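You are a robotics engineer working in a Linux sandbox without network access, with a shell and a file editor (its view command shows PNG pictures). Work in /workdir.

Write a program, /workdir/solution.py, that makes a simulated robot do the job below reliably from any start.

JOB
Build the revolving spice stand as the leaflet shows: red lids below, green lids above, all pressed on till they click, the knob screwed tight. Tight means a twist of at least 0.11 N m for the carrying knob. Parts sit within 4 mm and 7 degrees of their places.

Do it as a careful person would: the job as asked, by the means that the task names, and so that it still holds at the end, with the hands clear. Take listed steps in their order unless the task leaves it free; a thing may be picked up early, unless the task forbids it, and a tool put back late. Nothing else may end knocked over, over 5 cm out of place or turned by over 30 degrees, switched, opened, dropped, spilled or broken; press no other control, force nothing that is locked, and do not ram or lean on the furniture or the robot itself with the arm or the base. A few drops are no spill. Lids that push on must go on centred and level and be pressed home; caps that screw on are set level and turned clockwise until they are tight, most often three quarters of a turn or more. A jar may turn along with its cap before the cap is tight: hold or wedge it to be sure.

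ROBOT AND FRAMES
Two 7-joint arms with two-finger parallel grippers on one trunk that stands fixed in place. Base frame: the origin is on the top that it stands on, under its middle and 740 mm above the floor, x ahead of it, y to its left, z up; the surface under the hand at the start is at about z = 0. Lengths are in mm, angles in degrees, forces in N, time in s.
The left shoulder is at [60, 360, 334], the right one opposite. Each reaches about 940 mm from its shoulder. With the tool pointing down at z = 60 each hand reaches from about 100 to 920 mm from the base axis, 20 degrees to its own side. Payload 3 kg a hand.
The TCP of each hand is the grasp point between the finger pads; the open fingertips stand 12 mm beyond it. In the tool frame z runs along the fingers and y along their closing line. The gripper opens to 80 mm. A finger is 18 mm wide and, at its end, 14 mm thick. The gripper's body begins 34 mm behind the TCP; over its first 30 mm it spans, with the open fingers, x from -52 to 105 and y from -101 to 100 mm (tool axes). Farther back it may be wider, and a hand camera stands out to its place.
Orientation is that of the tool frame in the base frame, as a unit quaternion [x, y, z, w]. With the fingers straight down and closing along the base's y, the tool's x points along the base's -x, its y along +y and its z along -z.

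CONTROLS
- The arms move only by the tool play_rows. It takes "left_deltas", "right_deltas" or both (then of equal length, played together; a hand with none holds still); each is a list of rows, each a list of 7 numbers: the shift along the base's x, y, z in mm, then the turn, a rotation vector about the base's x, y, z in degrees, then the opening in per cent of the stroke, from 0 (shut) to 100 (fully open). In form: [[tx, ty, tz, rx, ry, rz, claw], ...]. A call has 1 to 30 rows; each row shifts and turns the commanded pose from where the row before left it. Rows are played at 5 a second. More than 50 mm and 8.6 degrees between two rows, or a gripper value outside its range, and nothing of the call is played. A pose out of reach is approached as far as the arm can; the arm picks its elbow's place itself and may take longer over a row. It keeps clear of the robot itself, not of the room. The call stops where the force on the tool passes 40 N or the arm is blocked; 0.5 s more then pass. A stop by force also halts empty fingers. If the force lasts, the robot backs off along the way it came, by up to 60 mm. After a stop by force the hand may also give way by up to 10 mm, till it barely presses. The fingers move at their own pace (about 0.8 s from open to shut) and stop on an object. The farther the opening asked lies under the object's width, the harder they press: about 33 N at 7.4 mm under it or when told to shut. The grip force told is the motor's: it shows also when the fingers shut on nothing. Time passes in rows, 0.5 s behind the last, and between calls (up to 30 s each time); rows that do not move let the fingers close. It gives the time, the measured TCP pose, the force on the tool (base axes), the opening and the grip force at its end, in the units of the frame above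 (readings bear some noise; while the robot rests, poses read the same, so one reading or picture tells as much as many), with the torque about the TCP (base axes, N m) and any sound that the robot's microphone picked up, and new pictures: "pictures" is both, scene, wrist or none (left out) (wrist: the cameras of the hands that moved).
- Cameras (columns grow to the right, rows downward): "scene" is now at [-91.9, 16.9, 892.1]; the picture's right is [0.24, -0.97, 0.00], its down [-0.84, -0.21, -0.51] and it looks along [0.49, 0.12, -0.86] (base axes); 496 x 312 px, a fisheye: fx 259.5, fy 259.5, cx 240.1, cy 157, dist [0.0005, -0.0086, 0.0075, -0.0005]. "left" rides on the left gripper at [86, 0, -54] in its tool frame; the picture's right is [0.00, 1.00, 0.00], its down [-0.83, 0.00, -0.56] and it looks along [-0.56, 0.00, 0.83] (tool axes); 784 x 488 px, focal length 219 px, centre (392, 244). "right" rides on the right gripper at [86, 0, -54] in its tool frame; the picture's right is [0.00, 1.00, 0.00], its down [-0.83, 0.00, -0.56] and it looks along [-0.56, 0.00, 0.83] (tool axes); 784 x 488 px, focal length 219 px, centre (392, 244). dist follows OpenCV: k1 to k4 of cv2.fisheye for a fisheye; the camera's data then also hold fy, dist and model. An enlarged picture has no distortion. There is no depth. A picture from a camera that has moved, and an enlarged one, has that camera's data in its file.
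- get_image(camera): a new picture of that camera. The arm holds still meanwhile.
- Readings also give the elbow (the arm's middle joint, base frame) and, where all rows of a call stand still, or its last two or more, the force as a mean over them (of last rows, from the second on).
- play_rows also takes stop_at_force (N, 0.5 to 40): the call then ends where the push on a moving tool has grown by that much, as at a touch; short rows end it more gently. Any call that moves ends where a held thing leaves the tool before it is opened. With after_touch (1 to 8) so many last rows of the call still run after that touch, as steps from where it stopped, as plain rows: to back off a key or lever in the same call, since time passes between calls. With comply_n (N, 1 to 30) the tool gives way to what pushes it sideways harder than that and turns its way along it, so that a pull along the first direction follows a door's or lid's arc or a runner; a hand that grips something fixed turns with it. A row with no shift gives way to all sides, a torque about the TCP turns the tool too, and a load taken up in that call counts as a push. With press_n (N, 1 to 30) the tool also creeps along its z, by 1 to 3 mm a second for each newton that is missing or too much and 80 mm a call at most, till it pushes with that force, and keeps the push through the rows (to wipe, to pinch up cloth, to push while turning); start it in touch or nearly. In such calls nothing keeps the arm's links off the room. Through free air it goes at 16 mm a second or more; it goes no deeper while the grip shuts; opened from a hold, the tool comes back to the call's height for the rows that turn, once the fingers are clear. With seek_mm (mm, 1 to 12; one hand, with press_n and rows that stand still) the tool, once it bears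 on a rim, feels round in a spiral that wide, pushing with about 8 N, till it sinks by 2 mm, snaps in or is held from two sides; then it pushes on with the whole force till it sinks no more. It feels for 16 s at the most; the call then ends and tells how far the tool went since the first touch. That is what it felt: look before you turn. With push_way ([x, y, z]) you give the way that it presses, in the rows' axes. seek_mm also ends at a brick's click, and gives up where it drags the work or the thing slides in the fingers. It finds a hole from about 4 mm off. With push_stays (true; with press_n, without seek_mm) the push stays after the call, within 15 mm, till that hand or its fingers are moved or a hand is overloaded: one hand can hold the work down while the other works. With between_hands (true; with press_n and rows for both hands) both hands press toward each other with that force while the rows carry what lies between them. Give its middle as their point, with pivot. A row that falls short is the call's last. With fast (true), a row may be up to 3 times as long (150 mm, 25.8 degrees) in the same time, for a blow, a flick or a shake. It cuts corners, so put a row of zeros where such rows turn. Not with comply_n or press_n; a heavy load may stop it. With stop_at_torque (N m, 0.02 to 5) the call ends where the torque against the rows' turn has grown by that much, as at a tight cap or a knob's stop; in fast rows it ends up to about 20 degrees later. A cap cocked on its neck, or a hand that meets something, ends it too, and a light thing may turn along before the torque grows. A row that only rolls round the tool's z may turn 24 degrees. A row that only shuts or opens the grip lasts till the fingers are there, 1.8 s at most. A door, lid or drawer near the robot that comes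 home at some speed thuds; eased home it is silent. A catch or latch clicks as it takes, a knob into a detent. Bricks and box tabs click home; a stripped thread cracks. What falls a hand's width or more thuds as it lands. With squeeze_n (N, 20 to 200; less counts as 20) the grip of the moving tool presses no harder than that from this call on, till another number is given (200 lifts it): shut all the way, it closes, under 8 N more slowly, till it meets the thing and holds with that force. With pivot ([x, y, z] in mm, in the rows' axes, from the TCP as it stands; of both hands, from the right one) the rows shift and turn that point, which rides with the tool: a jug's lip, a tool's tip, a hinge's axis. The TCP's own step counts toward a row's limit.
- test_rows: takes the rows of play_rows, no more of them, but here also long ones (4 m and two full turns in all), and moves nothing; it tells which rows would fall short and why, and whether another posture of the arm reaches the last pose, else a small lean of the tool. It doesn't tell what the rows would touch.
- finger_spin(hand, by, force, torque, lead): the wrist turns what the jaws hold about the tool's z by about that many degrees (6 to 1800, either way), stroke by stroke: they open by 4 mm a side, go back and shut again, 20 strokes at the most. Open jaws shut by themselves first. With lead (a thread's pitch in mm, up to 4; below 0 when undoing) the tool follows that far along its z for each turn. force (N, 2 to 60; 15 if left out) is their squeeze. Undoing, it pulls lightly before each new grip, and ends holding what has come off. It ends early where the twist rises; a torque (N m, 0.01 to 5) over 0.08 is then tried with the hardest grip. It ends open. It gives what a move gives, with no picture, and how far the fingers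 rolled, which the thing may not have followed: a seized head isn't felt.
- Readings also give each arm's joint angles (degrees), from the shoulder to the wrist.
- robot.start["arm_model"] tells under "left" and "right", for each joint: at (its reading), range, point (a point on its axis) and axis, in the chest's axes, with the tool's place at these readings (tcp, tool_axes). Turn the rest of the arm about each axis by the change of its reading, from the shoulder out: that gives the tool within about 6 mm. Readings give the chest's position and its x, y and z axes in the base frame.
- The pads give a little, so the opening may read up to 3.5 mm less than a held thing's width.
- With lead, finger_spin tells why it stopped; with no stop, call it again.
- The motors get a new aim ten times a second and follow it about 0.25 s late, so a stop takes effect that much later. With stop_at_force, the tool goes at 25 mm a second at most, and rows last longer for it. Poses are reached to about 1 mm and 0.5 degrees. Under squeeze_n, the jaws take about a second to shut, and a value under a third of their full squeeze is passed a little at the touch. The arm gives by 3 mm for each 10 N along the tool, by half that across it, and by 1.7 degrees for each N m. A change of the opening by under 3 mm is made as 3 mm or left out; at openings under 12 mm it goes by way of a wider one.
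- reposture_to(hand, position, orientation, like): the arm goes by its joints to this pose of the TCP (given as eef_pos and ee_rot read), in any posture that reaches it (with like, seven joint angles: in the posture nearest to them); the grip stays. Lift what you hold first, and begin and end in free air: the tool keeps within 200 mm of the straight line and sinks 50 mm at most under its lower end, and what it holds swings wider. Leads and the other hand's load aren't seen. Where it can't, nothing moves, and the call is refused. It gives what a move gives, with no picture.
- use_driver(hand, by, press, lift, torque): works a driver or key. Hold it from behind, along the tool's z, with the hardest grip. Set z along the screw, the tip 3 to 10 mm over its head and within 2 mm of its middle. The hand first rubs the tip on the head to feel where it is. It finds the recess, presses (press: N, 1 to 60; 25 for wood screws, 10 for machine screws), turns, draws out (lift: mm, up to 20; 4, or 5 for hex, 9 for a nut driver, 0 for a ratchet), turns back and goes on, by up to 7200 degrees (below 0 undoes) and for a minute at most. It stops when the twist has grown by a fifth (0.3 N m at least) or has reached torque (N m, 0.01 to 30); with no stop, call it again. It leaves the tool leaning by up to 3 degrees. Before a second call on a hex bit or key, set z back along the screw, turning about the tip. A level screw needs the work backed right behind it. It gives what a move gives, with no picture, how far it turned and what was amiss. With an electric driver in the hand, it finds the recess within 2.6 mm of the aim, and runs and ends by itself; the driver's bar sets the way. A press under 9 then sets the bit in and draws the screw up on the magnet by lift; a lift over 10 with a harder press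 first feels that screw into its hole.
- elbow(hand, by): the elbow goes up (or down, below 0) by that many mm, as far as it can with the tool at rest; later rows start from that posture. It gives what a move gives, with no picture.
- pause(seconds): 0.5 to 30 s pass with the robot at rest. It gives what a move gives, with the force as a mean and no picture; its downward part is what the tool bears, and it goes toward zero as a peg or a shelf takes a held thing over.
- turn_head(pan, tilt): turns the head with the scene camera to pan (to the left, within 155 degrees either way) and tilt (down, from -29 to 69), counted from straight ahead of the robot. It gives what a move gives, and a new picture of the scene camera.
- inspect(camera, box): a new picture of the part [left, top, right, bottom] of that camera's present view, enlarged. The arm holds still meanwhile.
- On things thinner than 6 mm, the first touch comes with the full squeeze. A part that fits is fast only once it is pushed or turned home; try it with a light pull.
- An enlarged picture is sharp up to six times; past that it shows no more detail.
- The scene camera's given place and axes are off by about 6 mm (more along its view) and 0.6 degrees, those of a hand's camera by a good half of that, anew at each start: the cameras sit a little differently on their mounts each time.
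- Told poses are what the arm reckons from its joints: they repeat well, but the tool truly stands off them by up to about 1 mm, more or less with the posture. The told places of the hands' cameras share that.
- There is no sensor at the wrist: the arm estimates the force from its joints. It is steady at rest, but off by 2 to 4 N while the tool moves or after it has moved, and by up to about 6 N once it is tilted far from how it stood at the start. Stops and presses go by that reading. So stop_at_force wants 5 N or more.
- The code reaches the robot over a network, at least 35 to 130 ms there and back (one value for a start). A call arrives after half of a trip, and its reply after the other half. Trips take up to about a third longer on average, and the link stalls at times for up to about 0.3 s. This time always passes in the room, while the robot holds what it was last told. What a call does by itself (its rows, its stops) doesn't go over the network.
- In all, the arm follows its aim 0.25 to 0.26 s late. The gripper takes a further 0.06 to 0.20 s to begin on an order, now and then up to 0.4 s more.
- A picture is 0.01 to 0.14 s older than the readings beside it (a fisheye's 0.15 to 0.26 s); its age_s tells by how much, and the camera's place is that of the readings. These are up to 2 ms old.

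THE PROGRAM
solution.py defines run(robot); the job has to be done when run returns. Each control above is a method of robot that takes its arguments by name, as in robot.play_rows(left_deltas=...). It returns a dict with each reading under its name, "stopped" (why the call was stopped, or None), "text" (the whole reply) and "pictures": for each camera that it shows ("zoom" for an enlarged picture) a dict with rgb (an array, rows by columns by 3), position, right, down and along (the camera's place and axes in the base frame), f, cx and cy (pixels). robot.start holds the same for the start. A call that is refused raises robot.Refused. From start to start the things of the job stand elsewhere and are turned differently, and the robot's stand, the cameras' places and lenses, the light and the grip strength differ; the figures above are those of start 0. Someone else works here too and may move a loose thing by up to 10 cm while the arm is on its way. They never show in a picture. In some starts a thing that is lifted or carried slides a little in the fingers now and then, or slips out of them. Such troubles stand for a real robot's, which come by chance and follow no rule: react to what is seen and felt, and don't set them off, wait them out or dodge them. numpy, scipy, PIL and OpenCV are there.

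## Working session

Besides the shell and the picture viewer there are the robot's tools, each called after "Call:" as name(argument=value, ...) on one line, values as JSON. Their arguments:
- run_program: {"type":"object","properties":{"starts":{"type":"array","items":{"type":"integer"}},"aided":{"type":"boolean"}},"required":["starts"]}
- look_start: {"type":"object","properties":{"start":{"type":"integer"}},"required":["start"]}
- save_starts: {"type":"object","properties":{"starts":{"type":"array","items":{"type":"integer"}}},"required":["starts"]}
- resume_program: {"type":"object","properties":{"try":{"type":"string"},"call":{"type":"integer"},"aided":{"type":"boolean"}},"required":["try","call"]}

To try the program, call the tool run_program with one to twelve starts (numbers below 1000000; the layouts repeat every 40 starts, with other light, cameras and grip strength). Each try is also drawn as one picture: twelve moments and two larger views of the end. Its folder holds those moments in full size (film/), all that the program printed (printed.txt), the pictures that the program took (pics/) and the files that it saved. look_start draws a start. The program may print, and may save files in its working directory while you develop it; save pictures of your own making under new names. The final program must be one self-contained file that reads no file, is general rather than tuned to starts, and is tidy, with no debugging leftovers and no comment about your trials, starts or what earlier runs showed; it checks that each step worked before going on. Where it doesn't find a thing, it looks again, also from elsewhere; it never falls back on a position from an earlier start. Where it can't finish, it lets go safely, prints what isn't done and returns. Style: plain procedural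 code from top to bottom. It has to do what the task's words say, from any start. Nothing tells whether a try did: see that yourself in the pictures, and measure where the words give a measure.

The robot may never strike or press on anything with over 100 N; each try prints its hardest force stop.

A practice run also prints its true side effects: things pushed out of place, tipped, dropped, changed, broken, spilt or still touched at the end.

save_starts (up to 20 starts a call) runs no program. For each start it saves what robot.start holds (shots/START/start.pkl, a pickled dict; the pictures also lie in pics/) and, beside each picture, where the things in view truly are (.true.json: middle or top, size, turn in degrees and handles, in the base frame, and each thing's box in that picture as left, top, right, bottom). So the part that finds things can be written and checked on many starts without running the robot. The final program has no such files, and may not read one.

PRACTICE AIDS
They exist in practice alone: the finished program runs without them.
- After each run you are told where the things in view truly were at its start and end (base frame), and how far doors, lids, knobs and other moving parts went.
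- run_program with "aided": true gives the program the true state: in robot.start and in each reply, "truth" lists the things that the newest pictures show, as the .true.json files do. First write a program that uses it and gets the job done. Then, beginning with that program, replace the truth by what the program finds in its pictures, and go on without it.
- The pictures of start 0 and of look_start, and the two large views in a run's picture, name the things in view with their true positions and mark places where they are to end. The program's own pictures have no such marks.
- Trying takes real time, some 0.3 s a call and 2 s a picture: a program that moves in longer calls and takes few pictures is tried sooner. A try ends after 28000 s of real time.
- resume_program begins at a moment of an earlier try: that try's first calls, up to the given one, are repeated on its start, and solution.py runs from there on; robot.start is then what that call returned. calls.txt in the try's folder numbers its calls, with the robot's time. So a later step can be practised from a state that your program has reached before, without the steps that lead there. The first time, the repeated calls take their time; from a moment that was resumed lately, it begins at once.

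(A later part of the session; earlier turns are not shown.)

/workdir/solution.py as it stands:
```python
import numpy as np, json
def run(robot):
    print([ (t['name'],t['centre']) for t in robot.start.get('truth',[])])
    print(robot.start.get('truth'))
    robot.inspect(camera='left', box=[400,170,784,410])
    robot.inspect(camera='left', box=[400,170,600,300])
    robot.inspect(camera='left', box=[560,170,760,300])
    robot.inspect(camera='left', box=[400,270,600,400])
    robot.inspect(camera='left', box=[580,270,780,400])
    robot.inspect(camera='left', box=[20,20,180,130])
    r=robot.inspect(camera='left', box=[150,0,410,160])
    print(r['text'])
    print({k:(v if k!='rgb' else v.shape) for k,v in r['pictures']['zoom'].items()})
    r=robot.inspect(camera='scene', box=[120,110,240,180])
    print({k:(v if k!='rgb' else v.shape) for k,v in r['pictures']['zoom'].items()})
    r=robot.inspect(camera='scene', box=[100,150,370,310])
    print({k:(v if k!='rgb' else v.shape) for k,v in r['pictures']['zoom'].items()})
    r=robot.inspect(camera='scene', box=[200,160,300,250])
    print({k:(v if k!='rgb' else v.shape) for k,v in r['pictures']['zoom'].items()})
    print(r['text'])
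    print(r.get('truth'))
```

View /workdir/tmp/a.png

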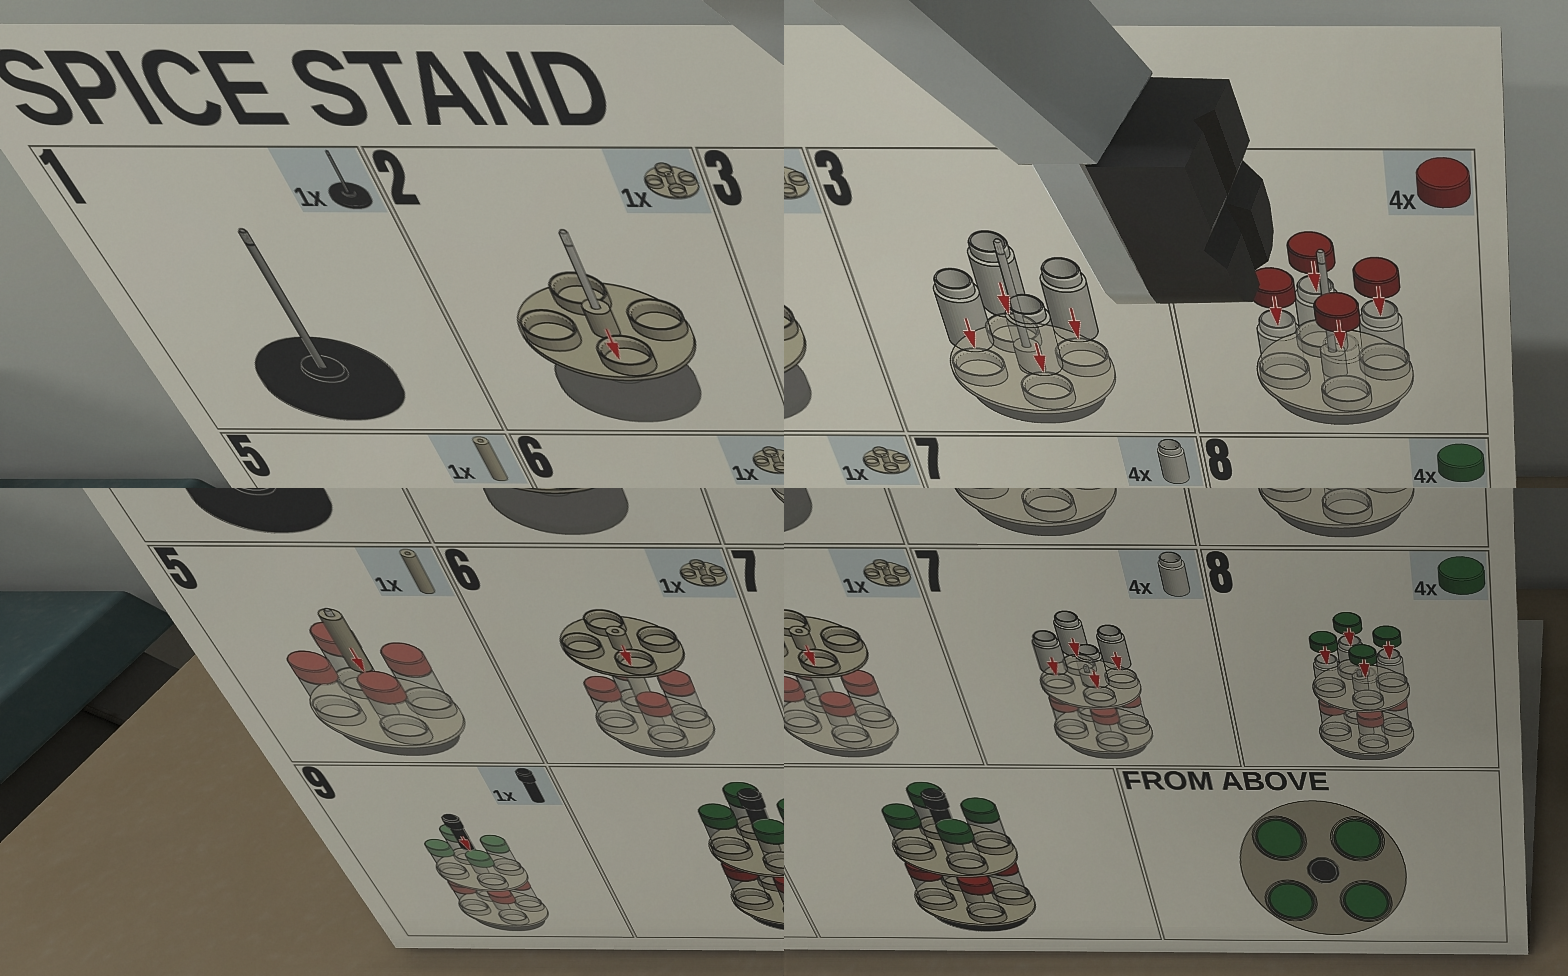

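View /workdir/tmp/b.png

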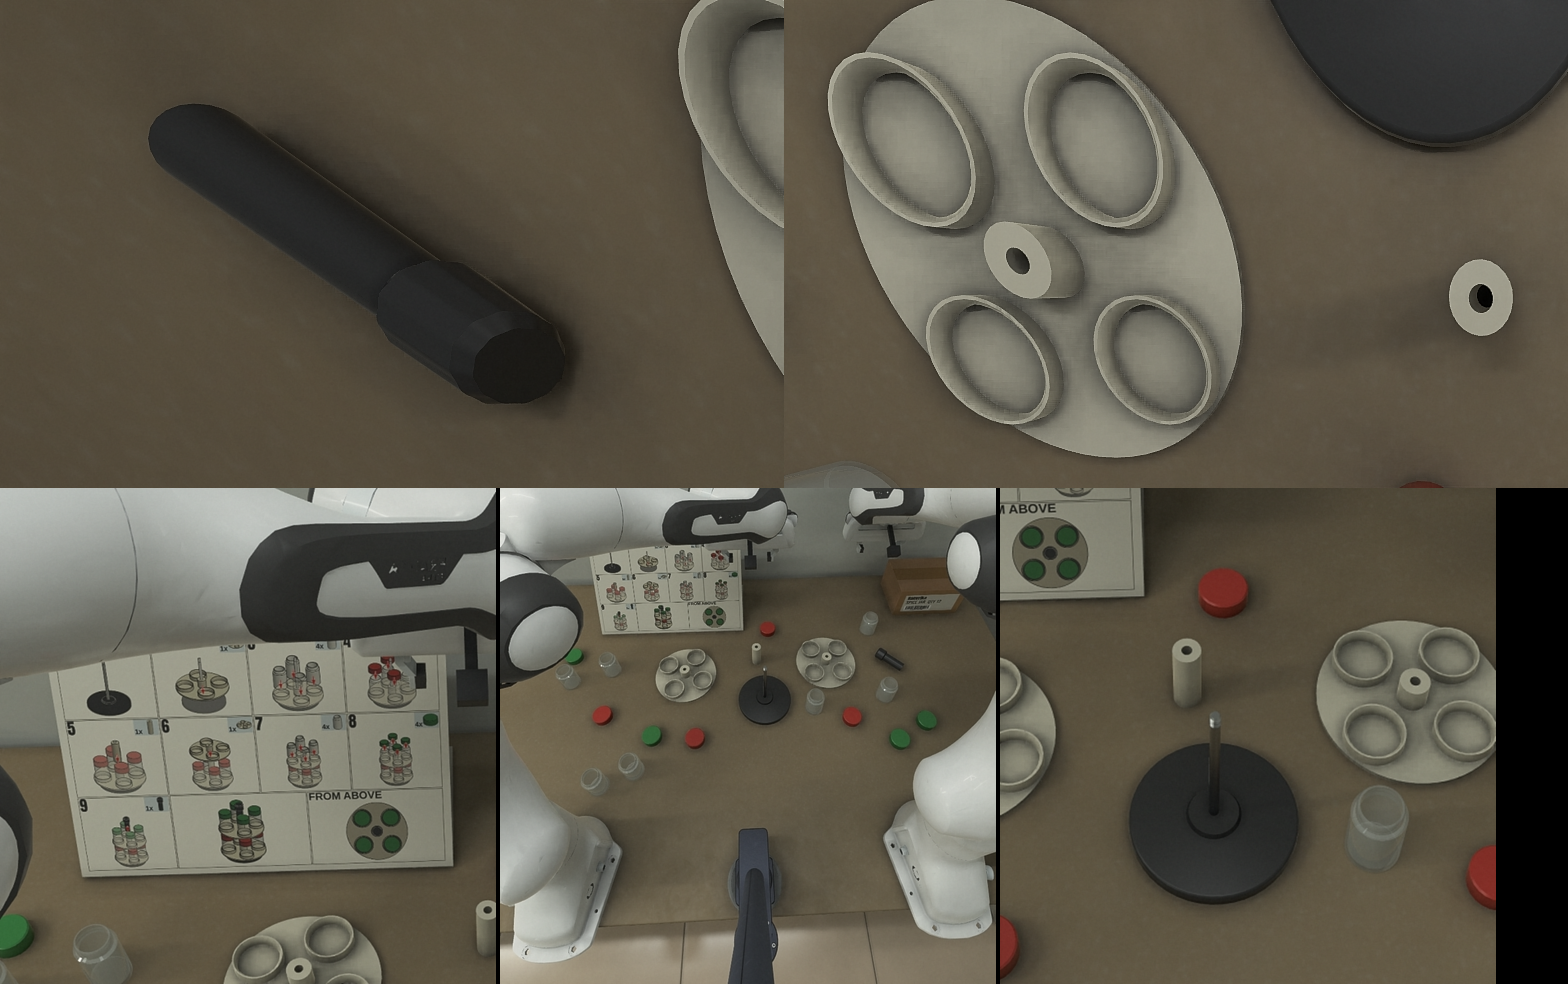

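```bash
cd /workdir; python3 -c "
from PIL import Image
import pickle
for b in range(2):
    im=Image.new('RGB',(496*3,312*4))
    for k in range(10):
        d=pickle.load(open('shots/%d/start.pkl'%(b*10+k),'rb'))
        im.paste(Image.fromarray(d['pictures']['scene']['rgb']),((k%3)*496,(k//3)*312))
    im.save('tmp/s%d.png'%b)
import json,collections
R=collections.defaultdict(list)
for s in range(20):
    d=pickle.load(open('shots/%d/start.pkl'%s,'rb'))
    print(s,d['left_eef_pos'],d['right_eef_pos'],d['head pan, tilt'],d['pictures']['scene']['position'],d['pictures']['left']['f'],d['pictures']['right']['f'],d['chest position'])
    T=json.load(open('shots/%d/pics/000_scene.true.json'%s))['things']
    for t in T: R[t['name']].append((s,t['centre'],t['size'],t['tilt']))
import numpy as np
for n,v in R.items():
    c=np.array([x[1] for x in v]); print(n,len(v),c.min(0),c.max(0),set(tuple(x[2]) for x in v),set(x[3] for x in v))
for n in R:
    if n not in('spice jar','jar lid'): print(n,[(x[0],x[1][:2]) for x in R[n]])
"
```

```text
0 [628.4, 226.2, 267.9] [566.1, -250.7, 284.2] [14.0, 59.5] [-91.9  16.9 892.1] 219.3 219.3 [-0.1, -0.0, 333.9]
1 [584.2, -11.8, 320.3] [694.3, -360.0, 240.7] [-1.9, 47.9] [-77.2  -2.7 907.7] 219.3 219.3 [-0.1, 0.1, 333.8]
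2 [538.6, 203.4, 306.0] [467.1, -257.6, 316.0] [17.2, 68.8] [-104.6   17.1  881.7] 219.3 219.3 [-0.0, -0.0, 334.1]
3 [496.6, 452.2, 267.8] [562.6, -83.0, 248.4] [4.9, 50.5] [-80.1   6.8 903.8] 219.3 219.3 [0.1, 0.0, 333.9]
4 [520.2, 206.8, 287.0] [529.0, -341.9, 348.4] [30.3, 68.8] [-109.9   29.2  881.7] 219.3 219.3 [-0.1, 0.1, 334.1]
5 [633.1, -6.8, 284.4] [486.3, -470.2, 255.0] [-25.5, 54.8] [-91.7 -32.6 898. ] 219.3 219.3 [-0.1, -0.0, 334.0]
6 [673.5, -4.1, 282.9] [350.8, -426.3, 282.5] [-6.5, 48.5] [-78.3  -9.3 906.8] 219.3 219.3 [0.1, 0.1, 333.9]
7 [504.6, 443.8, 240.4] [557.3, -54.9, 273.4] [35.5, 68.8] [-112.8   33.7  881.7] 219.3 219.3 [-0.0, 0.1, 333.9]
8 [575.9, 294.0, 265.6] [638.3, -154.6, 293.1] [18.6, 68.8] [-105.    18.5  881.7] 219.3 219.3 [-0.1, -0.1, 334.0]
9 [654.4, 54.8, 248.9] [409.3, -315.8, 311.4] [13.6, 64.9] [-98.4  14.9 885.9] 219.3 219.3 [0.0, 0.1, 334.1]
10 [545.8, 100.3, 343.9] [455.7, -416.4, 335.1] [-20.0, 47.7] [-82.  -28.4 907.9] 219.3 219.3 [-0.2, 0.0, 334.2]
11 [646.7, 145.3, 325.0] [446.1, -338.6, 346.3] [-16.8, 48.4] [-81.2 -23.8 906.8] 219.3 219.3 [-0.0, 0.1, 334.3]
12 [543.6, 132.2, 280.2] [559.1, -382.8, 340.7] [-16.7, 61.4] [-95.1 -19.5 889.7] 219.3 219.3 [0.0, 0.0, 334.0]
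13 [483.8, -33.9, 310.7] [330.4, -440.3, 343.9] [-14.1, 54.6] [-86.4 -18.5 898.3] 219.3 219.3 [-0.1, -0.1, 334.1]
14 [480.4, 447.7, 351.6] [537.9, -80.0, 336.3] [35.8, 68.8] [-112.9   34.   881.8] 219.3 219.3 [0.1, -0.1, 334.1]
15 [541.2, 30.4, 271.2] [456.7, -443.6, 303.1] [7.9, 45.5] [-75.8  11.7 911.2] 219.3 219.3 [0.0, 0.0, 334.0]
16 [624.4, 244.2, 281.2] [501.9, -152.6, 321.4] [-10.5, 60.4] [-92.  -12.6 891.1] 219.3 219.3 [-0.0, -0.0, 333.9]
17 [530.8, 193.7, 317.5] [571.6, -287.4, 278.1] [-9.9, 54.3] [-84.9 -13.2 898.7] 219.3 219.3 [0.3, -0.2, 334.2]
18 [547.5, -2.1, 303.9] [349.4, -428.5, 330.8] [-19.6, 68.8] [-105.3  -19.5  881.7] 219.3 219.3 [-0.2, 0.0, 334.0]
19 [650.1, 241.5, 343.7] [521.8, -207.6, 342.4] [20.8, 68.8] [-105.8   20.6  881.7] 219.3 219.3 [-0.1, -0.1, 334.0]
spice stand foot 20 [ 309. -240.   81.] [468. 173.  81.] {(136.0, 136.0, 163.0)} {0}
jar carousel 40 [ 411. -414.   15.] [676. 360.  15.] {(164.0, 164.0, 30.0)} {0}
spice jar 155 [  69. -613.   34.] [695. 647.  34.] {(44.0, 44.0, 68.0)} {0}
spacer tube 19 [  90. -334.   35.] [553. 408.  35.] {(24.0, 24.0, 70.0)} {0}
jar lid 86 [  93. -562.    9.] [607. 571.   9.] {(46.0, 46.0, 18.0)} {0}
spice stand foot [(0, [355.0, 66.0]), (1, [383.0, -38.0]), (2, [359.0, 66.0]), (3, [348.0, 84.0]), (4, [379.0, 87.0]), (5, [334.0, -131.0]), (6, [409.0, -221.0]), (7, [397.0, 173.0]), (8, [309.0, -16.0]), (9, [370.0, -114.0]), (10, [376.0, -143.0]), (11, [386.0, -35.0]), (12, [335.0, -25.0]), (13, [443.0, -240.0]), (14, [468.0, 85.0]), (15, [377.0, -126.0]), (16, [385.0, -7.0]), (17, [402.0, -14.0]), (18, [375.0, -123.0]), (19, [353.0, 73.0])]
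jar carousel [(0, [489.0, 263.0]), (0, [642.0, -35.0]), (1, [466.0, 173.0]), (1, [490.0, -215.0]), (2, [483.0, 268.0]), (2, [659.0, -108.0]), (3, [485.0, 260.0]), (3, [613.0, -6.0]), (4, [501.0, 283.0]), (4, [545.0, -112.0]), (5, [423.0, 55.0]), (5, [613.0, -219.0]), (6, [477.0, 94.0]), (6, [666.0, -238.0]), (7, [485.0, 360.0]), (7, [520.0, -41.0]), (8, [497.0, 267.0]), (8, [492.0, -133.0]), (9, [486.0, 92.0]), (9, [676.0, -222.0]), (10, [411.0, 58.0]), (10, [657.0, -234.0]), (11, [436.0, 173.0]), (11, [510.0, -261.0]), (12, [438.0, 165.0]), (12, [430.0, -224.0]), (13, [457.0, -13.0]), (13, [504.0, -414.0]), (14, [477.0, 259.0]), (14, [532.0, -116.0]), (15, [486.0, 84.0]), (15, [545.0, -360.0]), (16, [485.0, 260.0]), (16, [638.0, -112.0]), (17, [485.0, 160.0]), (17, [624.0, -204.0]), (18, [488.0, 70.0]), (18, [592.0, -306.0]), (19, [484.0, 291.0]), (19, [567.0, -119.0])]
spacer tube [(0, [390.0, 408.0]), (1, [502.0, -22.0]), (2, [553.0, 401.0]), (4, [213.0, 53.0]), (5, [205.0, -166.0]), (6, [252.0, -334.0]), (7, [541.0, 188.0]), (8, [116.0, -151.0]), (9, [90.0, -151.0]), (10, [188.0, -193.0]), (11, [541.0, 34.0]), (12, [469.0, -49.0]), (13, [146.0, -138.0]), (14, [293.0, -164.0]), (15, [202.0, -18.0]), (16, [487.0, 126.0]), (17, [473.0, -206.0]), (18, [462.0, -230.0]), (19, [119.0, 49.0])]
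```

View /workdir/tmp/s0.png

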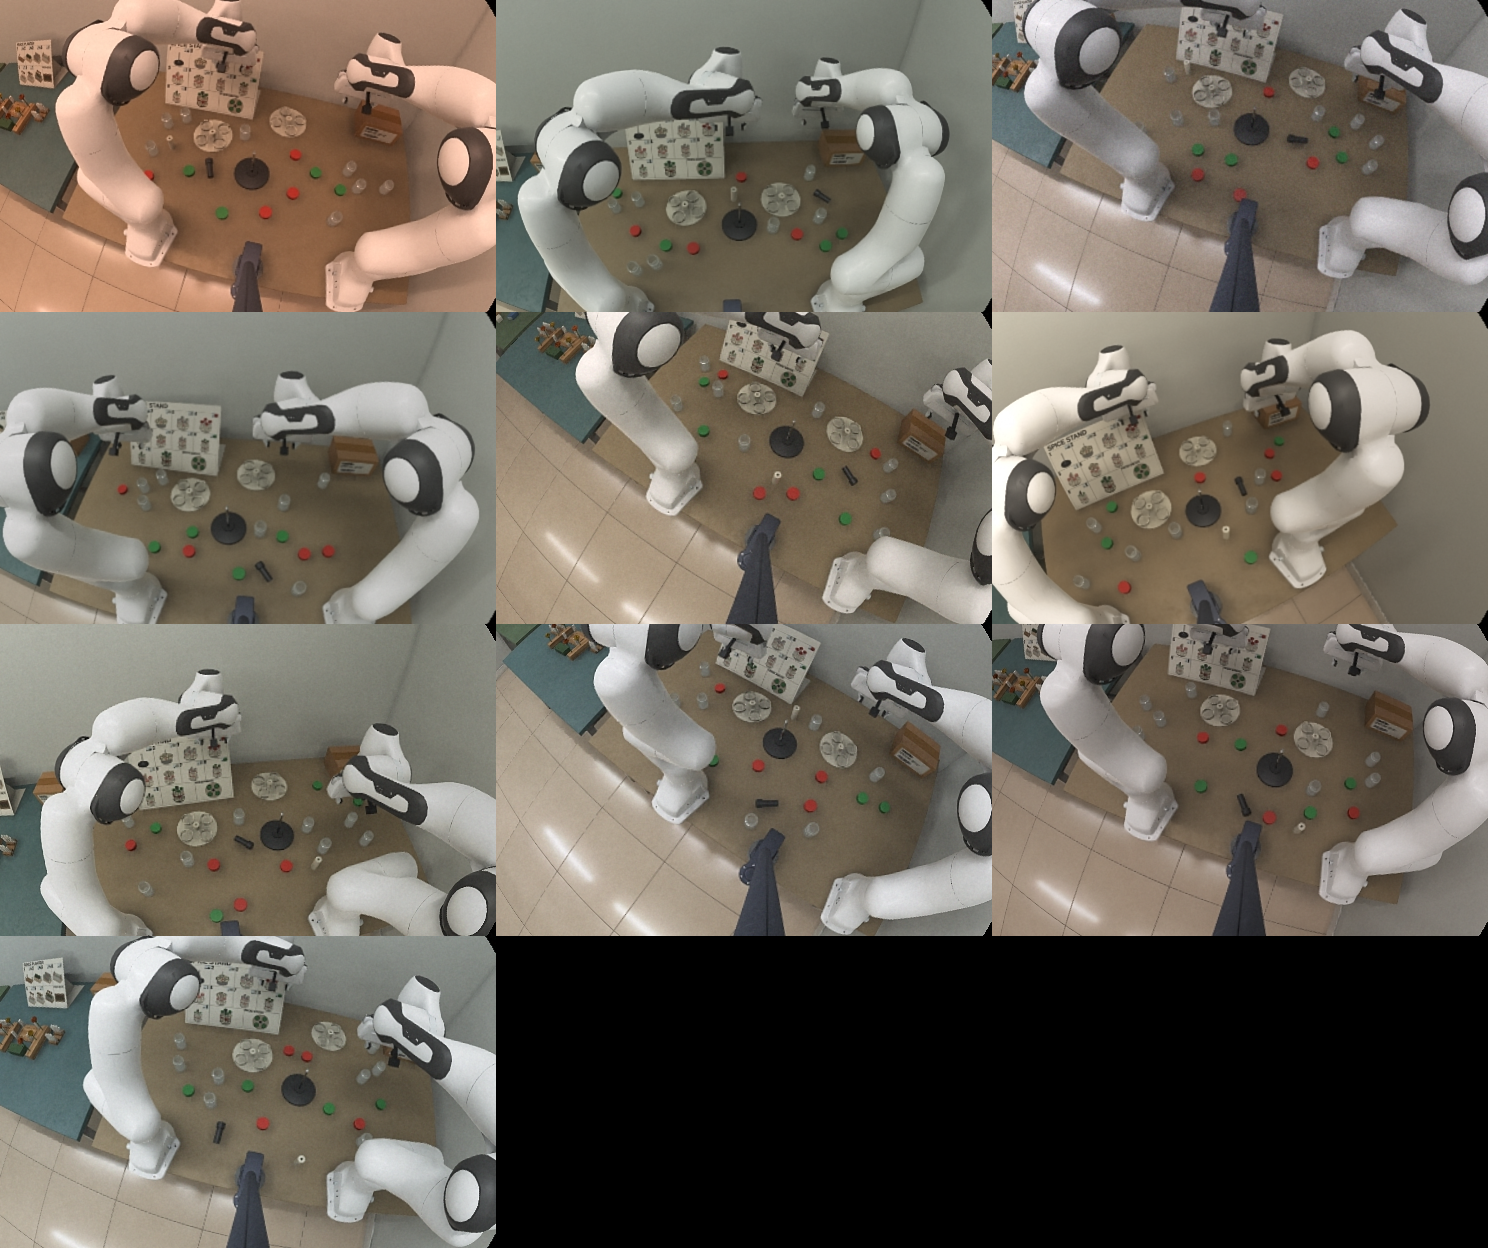

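View /workdir/tmp/s1.png

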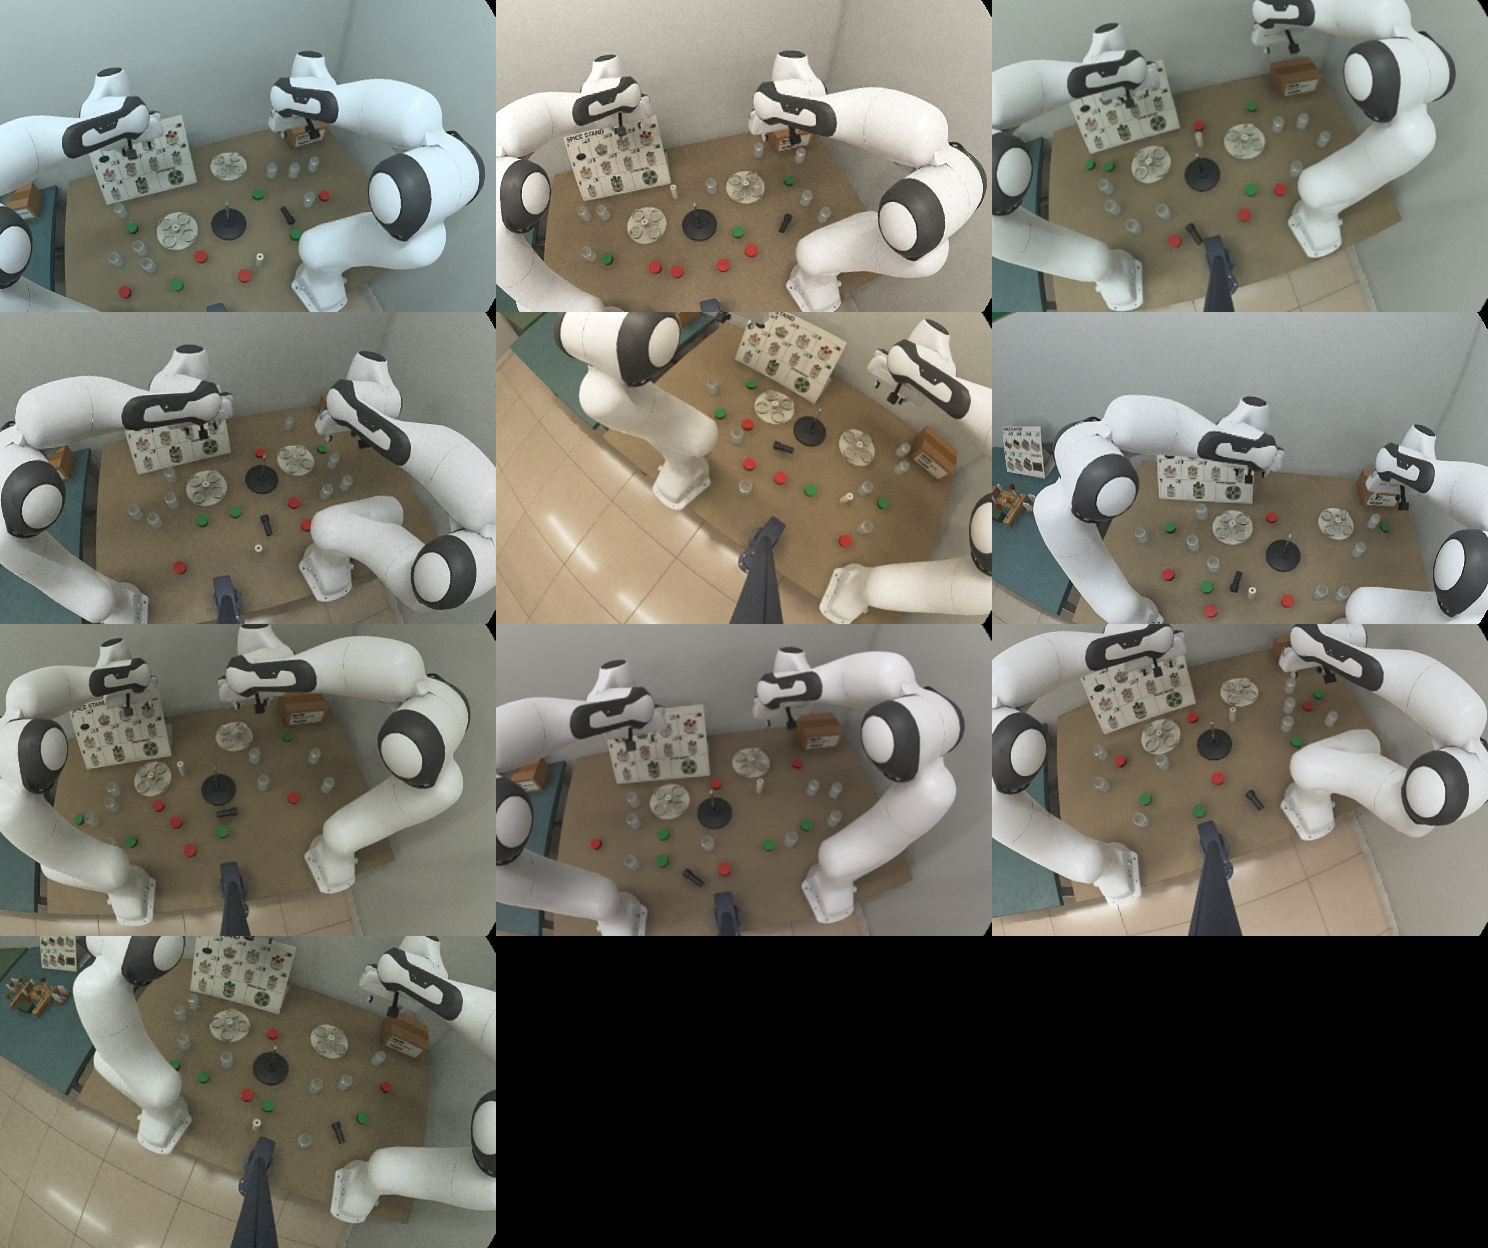

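```bash
cd /workdir; mkdir -p dev; cat > dev/lib0.py <<'E'
import numpy as np, cv2, pickle, time
from scipy.spatial.transform import Rotation as Rot
S={}
DOWN=np.diag([-1.,1.,-1.])
def rz(a): return Rot.from_euler('z',a,degrees=True).as_matrix()
def ry(a): return Rot.from_euler('y',a,degrees=True).as_matrix()
def rx(a): return Rot.from_euler('x',a,degrees=True).as_matrix()
def ori(yaw,tilt=0): return rz(yaw)@DOWN@ry(tilt)
def init(robot):
    S['robot']=robot; S['r']=robot.start; S['claw']={h:min(100,robot.start[h+'_opening']/0.8) for h in('left','right')}; S['log']=[]
def call(name,**k):
    r=getattr(S['robot'],name)(**k)
    if 'left_eef_pos' in r or 'right_eef_pos' in r: S['r']={**S['r'],**r}
    return r
def pose(h): return np.array(S['r'][h+'_eef_pos'],float),Rot.from_quat(S['r'][h+'_ee_rot']).as_matrix()
def rows_to(h,p,R,claw=None,step=40,turn=8):
    p0,R0=pose(h)
    d=np.asarray(p,float)-p0; w=Rot.from_matrix(R@R0.T).as_rotvec(degrees=True)
    n=int(max(1,np.ceil(np.linalg.norm(d)/step),np.ceil(np.linalg.norm(w)/turn)))
    if claw is not None: S['claw'][h]=claw
    return [[*map(float,d/n),*map(float,w/n),float(S['claw'][h])]]*n
def move(h,p,R=None,claw=None,step=40,**k):
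    if R is None: R=pose(h)[1]
    rows=rows_to(h,p,R,claw,step)
    for i in range(0,len(rows),30):
        r=call('play_rows',**{h+'_deltas':rows[i:i+30]},**k)
        if r['stopped']: break
    p1,R1=pose(h)
    print('move',h,np.round(p,1),'err',np.round(p1-p,1),round(np.degrees(Rot.from_matrix(R1@R.T).magnitude()),2),'F',r.get(h+'_ft_force'),'J',r.get(h+'_joint angles'),r['stopped'] or '')
    return r
def grip(h,claw,**k):
    S['claw'][h]=claw
    r=call('play_rows',**{h+'_deltas':[[0,0,0,0,0,0,claw]]},**k)
    print('grip',h,claw,r[h+'_opening'],r[h+'_grip_force'],r[h+'_ft_force'],r['stopped'] or '')
    return r
def keep(tag,h,pic):
    p,R=pose(h if h!='scene' else 'left')
    S['log'].append(dict(tag=tag,h=h,pic=pic,p=p,R=R))
    pickle.dump(S['log'],open('log.pkl','wb'))
    return pic
def snap(h,tag=''): return keep(tag,h,call('get_image',camera=h)['pictures'][h])
def zoom(h,box,tag=''): return keep(tag,h,call('inspect',camera=h,box=[int(b) for b in box])['pictures']['zoom'])
def proj(pic,P):
    d=np.asarray(P,float)-pic['position']; z=d@pic['along']
    return np.stack([pic['cx']+pic['f']*(d@pic['right'])/z,pic['cy']+pic['f']*(d@pic['down'])/z],-1)
def nominal(h):
    p,R=pose(h)
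    return dict(position=p+R@[86,0,-54],right=R@[0,1,0],down=R@[-.827,0,-.562],along=R@[-.562,0,.827],f=219.3,cx=392,cy=244)
def zoom_at(h,P,rad,tag=''):
    c=nominal(h); u,v=proj(c,P); z=(np.asarray(P)-c['position'])@c['along']; s=max(41,219.3*rad/z)
    return zoom(h,[max(0,u-s*1.6),max(0,v-s),min(784,u+s*1.6),min(488,v+s)],tag)
E
cat > dev/e1.py <<'E'
def run(robot):
    init(robot)
    move('left',[480,330,330],ori(0))
    move('right',[480,-150,330],ori(0))
    r=move('left',[480,200,340],ori(-90,-56))
    print(r['text'])
    p=pose('right')[0]
    zoom_at('left',p+[0,0,70],170,'xz')
    zoom_at('left',p+[0,0,20],60,'xz2')
    move('right',[480,-150,330],ori(90))
    zoom_at('left',p+[0,0,70],170,'yz')
    zoom_at('left',p+[0,0,20],60,'yz2')
    move('right',[480,-150,330],ori(180))
    move('right',[480,-150,330],ori(90))
    move('right',[480,-150,330],ori(0))
    move('right',[480,-150,330],ori(-90))
    zoom_at('left',p+[0,0,70],170,'yz back')
    zoom('left',[270,280,400,370],'finger')
    r=robot.test_rows(left_deltas=[[0,0,0,0,0,0,100],[900,0,0,0,0,0,100]]); print(r)
    r=robot.test_rows(right_deltas=[[-390,150,-310,0,0,0,100]]); print(r)
    r=robot.test_rows(right_deltas=[[0,0,-100,0,0,0,100]]); print(r)
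E
cat dev/lib0.py dev/e1.py > solution.py
```

```text
(no output)
```

Call:
run_program(starts=[1])

```text
start 1: the program ran to its end; ended at 26 s after 17 calls; force stops 0; side effects: none; picture: runs/004_start1/film.png
truly, at the start (base frame, mm): spice stand foot middle [383.0, -38.0, 81.0], turned -88.0 degrees; jar carousel middle [466.0, 173.0, 15.0], turned -163.0 degrees; spice jar middle [455.0, 478.0, 34.0], turned -141.0 degrees; spice jar middle [487.0, 375.0, 34.0], turned 30.0 degrees; spice jar middle [219.0, 269.0, 34.0], turned -89.0 degrees; spice jar middle [190.0, 342.0, 34.0], turned -80.0 degrees; jar carousel middle [490.0, -215.0, 15.0], turned -90.0 degrees; spice jar middle [380.0, -352.0, 34.0], turned 7.0 degrees; spice jar middle [356.0, -163.0, 34.0], turned 64.0 degrees; spice jar middle [595.0, -357.0, 34.0], turned 48.0 degrees; spacer tube middle [502.0, -22.0, 35.0], turned -154.0 degrees; jar lid middle [323.0, -254.0, 9.0], turned -174.0 degrees; jar lid middle [607.0, -59.0, 9.0], turned -162.0 degrees; jar lid middle [354.0, 371.0, 9.0], turned 11.0 degrees; jar lid middle [286.0, 134.0, 9.0], turned -146.0 degrees; jar lid middle [305.0, -437.0, 9.0], turned -73.0 degrees
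truly, at the end (base frame, mm): spice stand foot middle [383.0, -38.0, 81.0], turned -88.0 degrees; jar carousel middle [466.0, 173.0, 15.0], turned -163.0 degrees; spice jar middle [455.0, 478.0, 34.0], turned -141.0 degrees; spice jar middle [487.0, 375.0, 34.0], turned 30.0 degrees; spice jar middle [219.0, 269.0, 34.0], turned -89.0 degrees; spice jar middle [190.0, 342.0, 34.0], turned -80.0 degrees; jar carousel middle [490.0, -215.0, 15.0], turned -90.0 degrees; spice jar middle [179.0, -393.0, 34.0], turned 56.0 degrees; spice jar middle [380.0, -352.0, 34.0], turned 7.0 degrees; spice jar middle [356.0, -163.0, 34.0], turned 64.0 degrees; spice jar middle [595.0, -357.0, 34.0], turned 48.0 degrees; spacer tube middle [502.0, -22.0, 35.0], turned -154.0 degrees; jar lid middle [323.0, -254.0, 9.0], turned -174.0 degrees; jar lid middle [607.0, -59.0, 9.0], turned -162.0 degrees; jar lid middle [354.0, 371.0, 9.0], turned 11.0 degrees; jar lid middle [286.0, 134.0, 9.0], turned -146.0 degrees
 60.0, 7.3] 
move right [ 480 -150  330] err [-0.2  0.9  0. ] 0.16 F [0.0, -1.2, 0.0] J [12.8, -13.4, 13.3, 133.5, 3.5, 59.6, 23.9] 
move left [480 200 340] err [-0.6  1.7 -0.8] 0.14 F [-1.1, 2.1, -1.7] J [67.6, -36.2, -59.5, 147.4, 34.4, 46.1, -102.5] 
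t: 9.6
left_eef_pos: [479.4, 201.7, 339.2]
left_ee_rot: [0.625, 0.624, -0.332, 0.331]
left_ft_force: [-1.1, 2.1, -1.7]
left_ft_torque: [-0.35, -0.29, 0.27]
left_opening: 80.0
left_grip_force: 0.0
left_joint angles: [67.6, -36.2, -59.5, 147.4, 34.4, 46.1, -102.5]
left_elbow: [68.1, 528.1, 614.1]
right_eef_pos: [479.9, -149.1, 329.9]
right_ee_rot: [0.0, 1.0, 0.0, 0.0]
right_ft_force: [0.0, -1.2, 0.1]
right_ft_torque: [0.21, -0.07, -0.05]
right_opening: 80.0
right_grip_force: 0.2
right_joint angles: [12.8, -13.4, 13.3, 133.5, 3.5, 59.6, 23.9]
right_elbow: [60.9, -341.0, 660.0]
left joints allow a turn about the tool's z of: [160.0, -230.0]
chest position: [-0.1, 0.1, 333.8]
chest axes: [[1.0, -0.0001, 0.0], [0.0001, 1.0, 0.0], [0.0, 0.0, 1.0]]
head pan, tilt: [-1.9, 47.9]
move right [ 480 -150  330] err [-0.1 -0.5  0.3] 0.34 F [-0.5, -1.8, 1.3] J [21.6, -13.2, 4.6, 133.5, 1.2, 59.8, -64.7] 
move right [ 480 -150  330] err [ 0.2 -0.8  0.2] 0.41 F [-0.5, -1.8, 1.0] J [30.3, -13.2, -3.7, 133.6, -0.7, 59.5, -152.6] 
move right [ 480 -150  330] err [0.2 0.7 0.2] 0.27 F [-1.2, -0.3, 1.0] J [21.4, -13.1, 5.0, 133.4, 1.6, 59.6, -64.5] 
move right [ 480 -150  330] err [ 0.6 -0.6  0. ] 0.23 F [0.7, -1.8, 0.2] J [12.3, -13.4, 13.5, 133.3, 3.8, 59.9, 23.5] 
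move right [ 480 -150  330] err [-1.7 -0.7 -0.1] 0.3 F [0.4, -1.7, 0.5] J [2.7, -14.6, 22.7, 133.8, 6.7, 59.8, 111.3] 
{'stopped': None, 'text': 'left hand would fall short: row 2 (row 2: joint 1 at its end (1 is at the shoulder); short by 521.0 mm and 0.0 degrees; no clear posture reaches the last pose from here)', 'left hand would fall short': 'row 2 (row 2: joint 1 at its end (1 is at the shoulder); short by 521.0 mm and 0.0 degrees; no clear posture reaches the last pose from here)', 'pictures': {}}
{'stopped': None, 'text': "right hand would fall short: row 1 (row 1: the arm would meet the robot's body; short by 84.0 mm and 0.0 degrees; no clear posture reaches the last pose from here)", 'right hand would fall short': "row 1 (row 1: the arm would meet the robot's body; short by 84.0 mm and 0.0 degrees; no clear posture reaches the last pose from here)", 'pictures': {}}
{'stopped': None, 'text': 'every row is in reach', 'every row is in reach': '', 'pictures': {}}
```

```bash
cd /workdir; ls runs/004_start1; cat > dev/u.py <<'E'
import pickle, numpy as np, cv2, sys, glob
from PIL import Image
def load(run):
    d=glob.glob('/workdir/runs/%03d_*'%run)[0] if isinstance(run,int) else run
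    return pickle.load(open(d+'/log.pkl','rb'))
def proj(pic,P):
    d=np.asarray(P,float)-pic['position']; z=d@pic['along']
    return np.stack([pic['cx']+pic['f']*(d@pic['right'])/z,pic['cy']+pic['f']*(d@pic['down'])/z],-1)
def ray(pic,u,v):
    u=np.asarray(u,float)[...,None];v=np.asarray(v,float)[...,None]
    return pic['along']+pic['right']*(u-pic['cx'])/pic['f']+pic['down']*(v-pic['cy'])/pic['f']
def hit(pic,u,v,z):
    d=ray(pic,u,v); return pic['position']+d*((z-pic['position'][2])/d[...,2:3])
def sheet(ims,cols,path,scale=1,gain=1):
    h=max(i.shape[0] for i in ims); w=max(i.shape[1] for i in ims)
    rows=-(-len(ims)//cols); o=np.zeros((rows*h,cols*w,3),np.uint8)
    for k,i in enumerate(ims): o[k//cols*h:k//cols*h+i.shape[0],k%cols*w:k%cols*w+i.shape[1]]=np.clip(i*float(gain),0,255)
    if scale!=1: o=cv2.resize(o,None,fx=scale,fy=scale,interpolation=cv2.INTER_AREA)
    Image.fromarray(o).save('/workdir/tmp/'+path)
def rectify(pic,o,ax,ay,w,h,s):
    X,Y=np.meshgrid(np.arange(w),np.arange(h))
    P=np.asarray(o,float)+np.asarray(ax,float)*(X[...,None]*s)+np.asarray(ay,float)*(Y[...,None]*s)
    uv=proj(pic,P).astype(np.float32)
    return cv2.remap(pic['rgb'],uv[...,0]-.5,uv[...,1]-.5,cv2.INTER_LINEAR)
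E
python3 -c "
import sys; sys.path.insert(0,'dev')
from u import *
L=load(4)
ims=[]
for e in (L[0],L[2]):
    im=rectify(e['pic'],[480-150,-150,330+230],[1,0,0],[0,0,-1],750,650,0.4)
    im=np.clip(im*1.4,0,255).astype(np.uint8)
    for x in range(-140,150,20):
        u=int((x+150)/.4); cv2.line(im,(u,0),(u,650),(255,255,0) if x==0 else (0,0,255),1); cv2.putText(im,str(x),(u-10,640),0,.35,(255,255,255))
    for z in range(0,230,20):
        v=int((230-z)/.4); cv2.line(im,(0,v),(750,v),(255,255,0) if z==0 else (0,0,255),1); cv2.putText(im,str(z),(0,v),0,.4,(255,255,255))
    ims.append(im)
ims+=[np.clip(L[1]['pic']['rgb'][::-1,::-1]*1.5,0,255),np.clip(L[3]['pic']['rgb'][::-1,::-1]*1.5,0,255)]
sheet(ims,2,'a.png')
print(L[0]['pic']['position'])
"
```

```text
calls.txt
film
film.png
log.pkl
pics
printed.txt
solution.py
[480.3 294.3 297.6]
```

View /workdir/tmp/a.png

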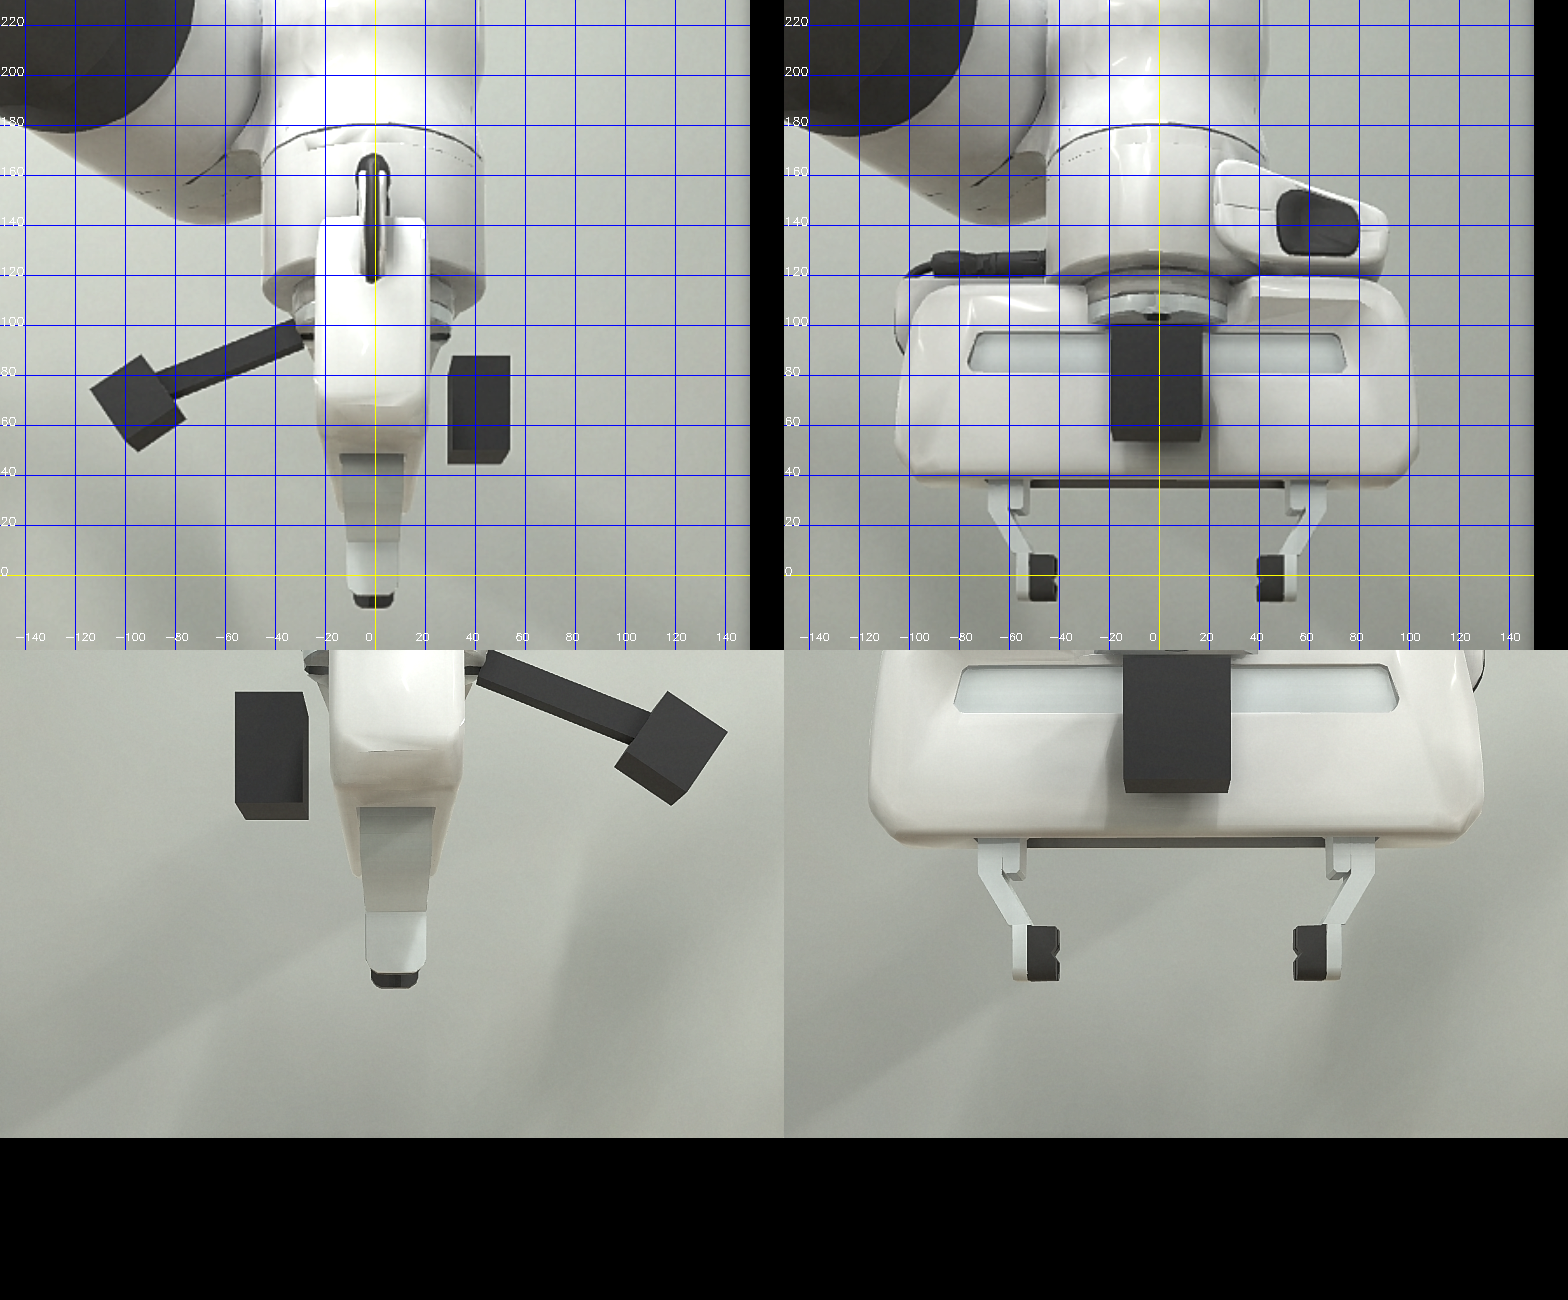

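```bash
cd /workdir; cat > dev/e2.py <<'E'
def run(robot):
    init(robot)
    move('right',[520,-370,300],ori(0))
    for z,yaws in((200,(0,90,-90)),(90,(-90,0,90))):
        for y in yaws:
            move('left',[466,173,z],ori(y)); zoom_at('left',[466,173,15],75,'car')
    move('left',[466,173,220],ori(0))
    for y in (-90,0):
        move('left',[383,-38,220],ori(y)); zoom_at('left',[383,-38,10],70,'foot'); zoom_at('left',[383,-38,155],20,'tip')
    move('left',[323,-38,190],ori(0,-25)); zoom_at('left',[383,-38,150],25,'tip'); zoom_at('left',[383,-38,10],70,'foot')
    move('left',[323,100,240],ori(0))
    move('left',[354,371,200],ori(0))
    for y in (0,90):
        move('left',[354,371,70],ori(y)); zoom_at('left',[354,371,9],35,'lid')
    move('left',[354,371,150],ori(0))
    for y in (0,70):
        move('left',[487,375,110],ori(y)); zoom_at('left',[487,375,34],45,'jar')
    move('left',[420,375,90],ori(0,-30)); zoom_at('left',[487,375,34],45,'jar')
    move('left',[420,375,250],ori(0))
    for y in (0,-60,90):
        move('right',[510,-375,110],ori(y)); zoom_at('right',[510,-375,12],50,'knob')
    move('right',[502,-200,250],ori(90))
    move('right',[502,-22,250],ori(90)); zoom_at('right',[502,-22,35],50,'spacer')
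    move('right',[520,-22,130],ori(90)); zoom_at('right',[502,-22,35],50,'spacer')
E
cat dev/lib0.py dev/e2.py > solution.py
```

```text
(no output)
```

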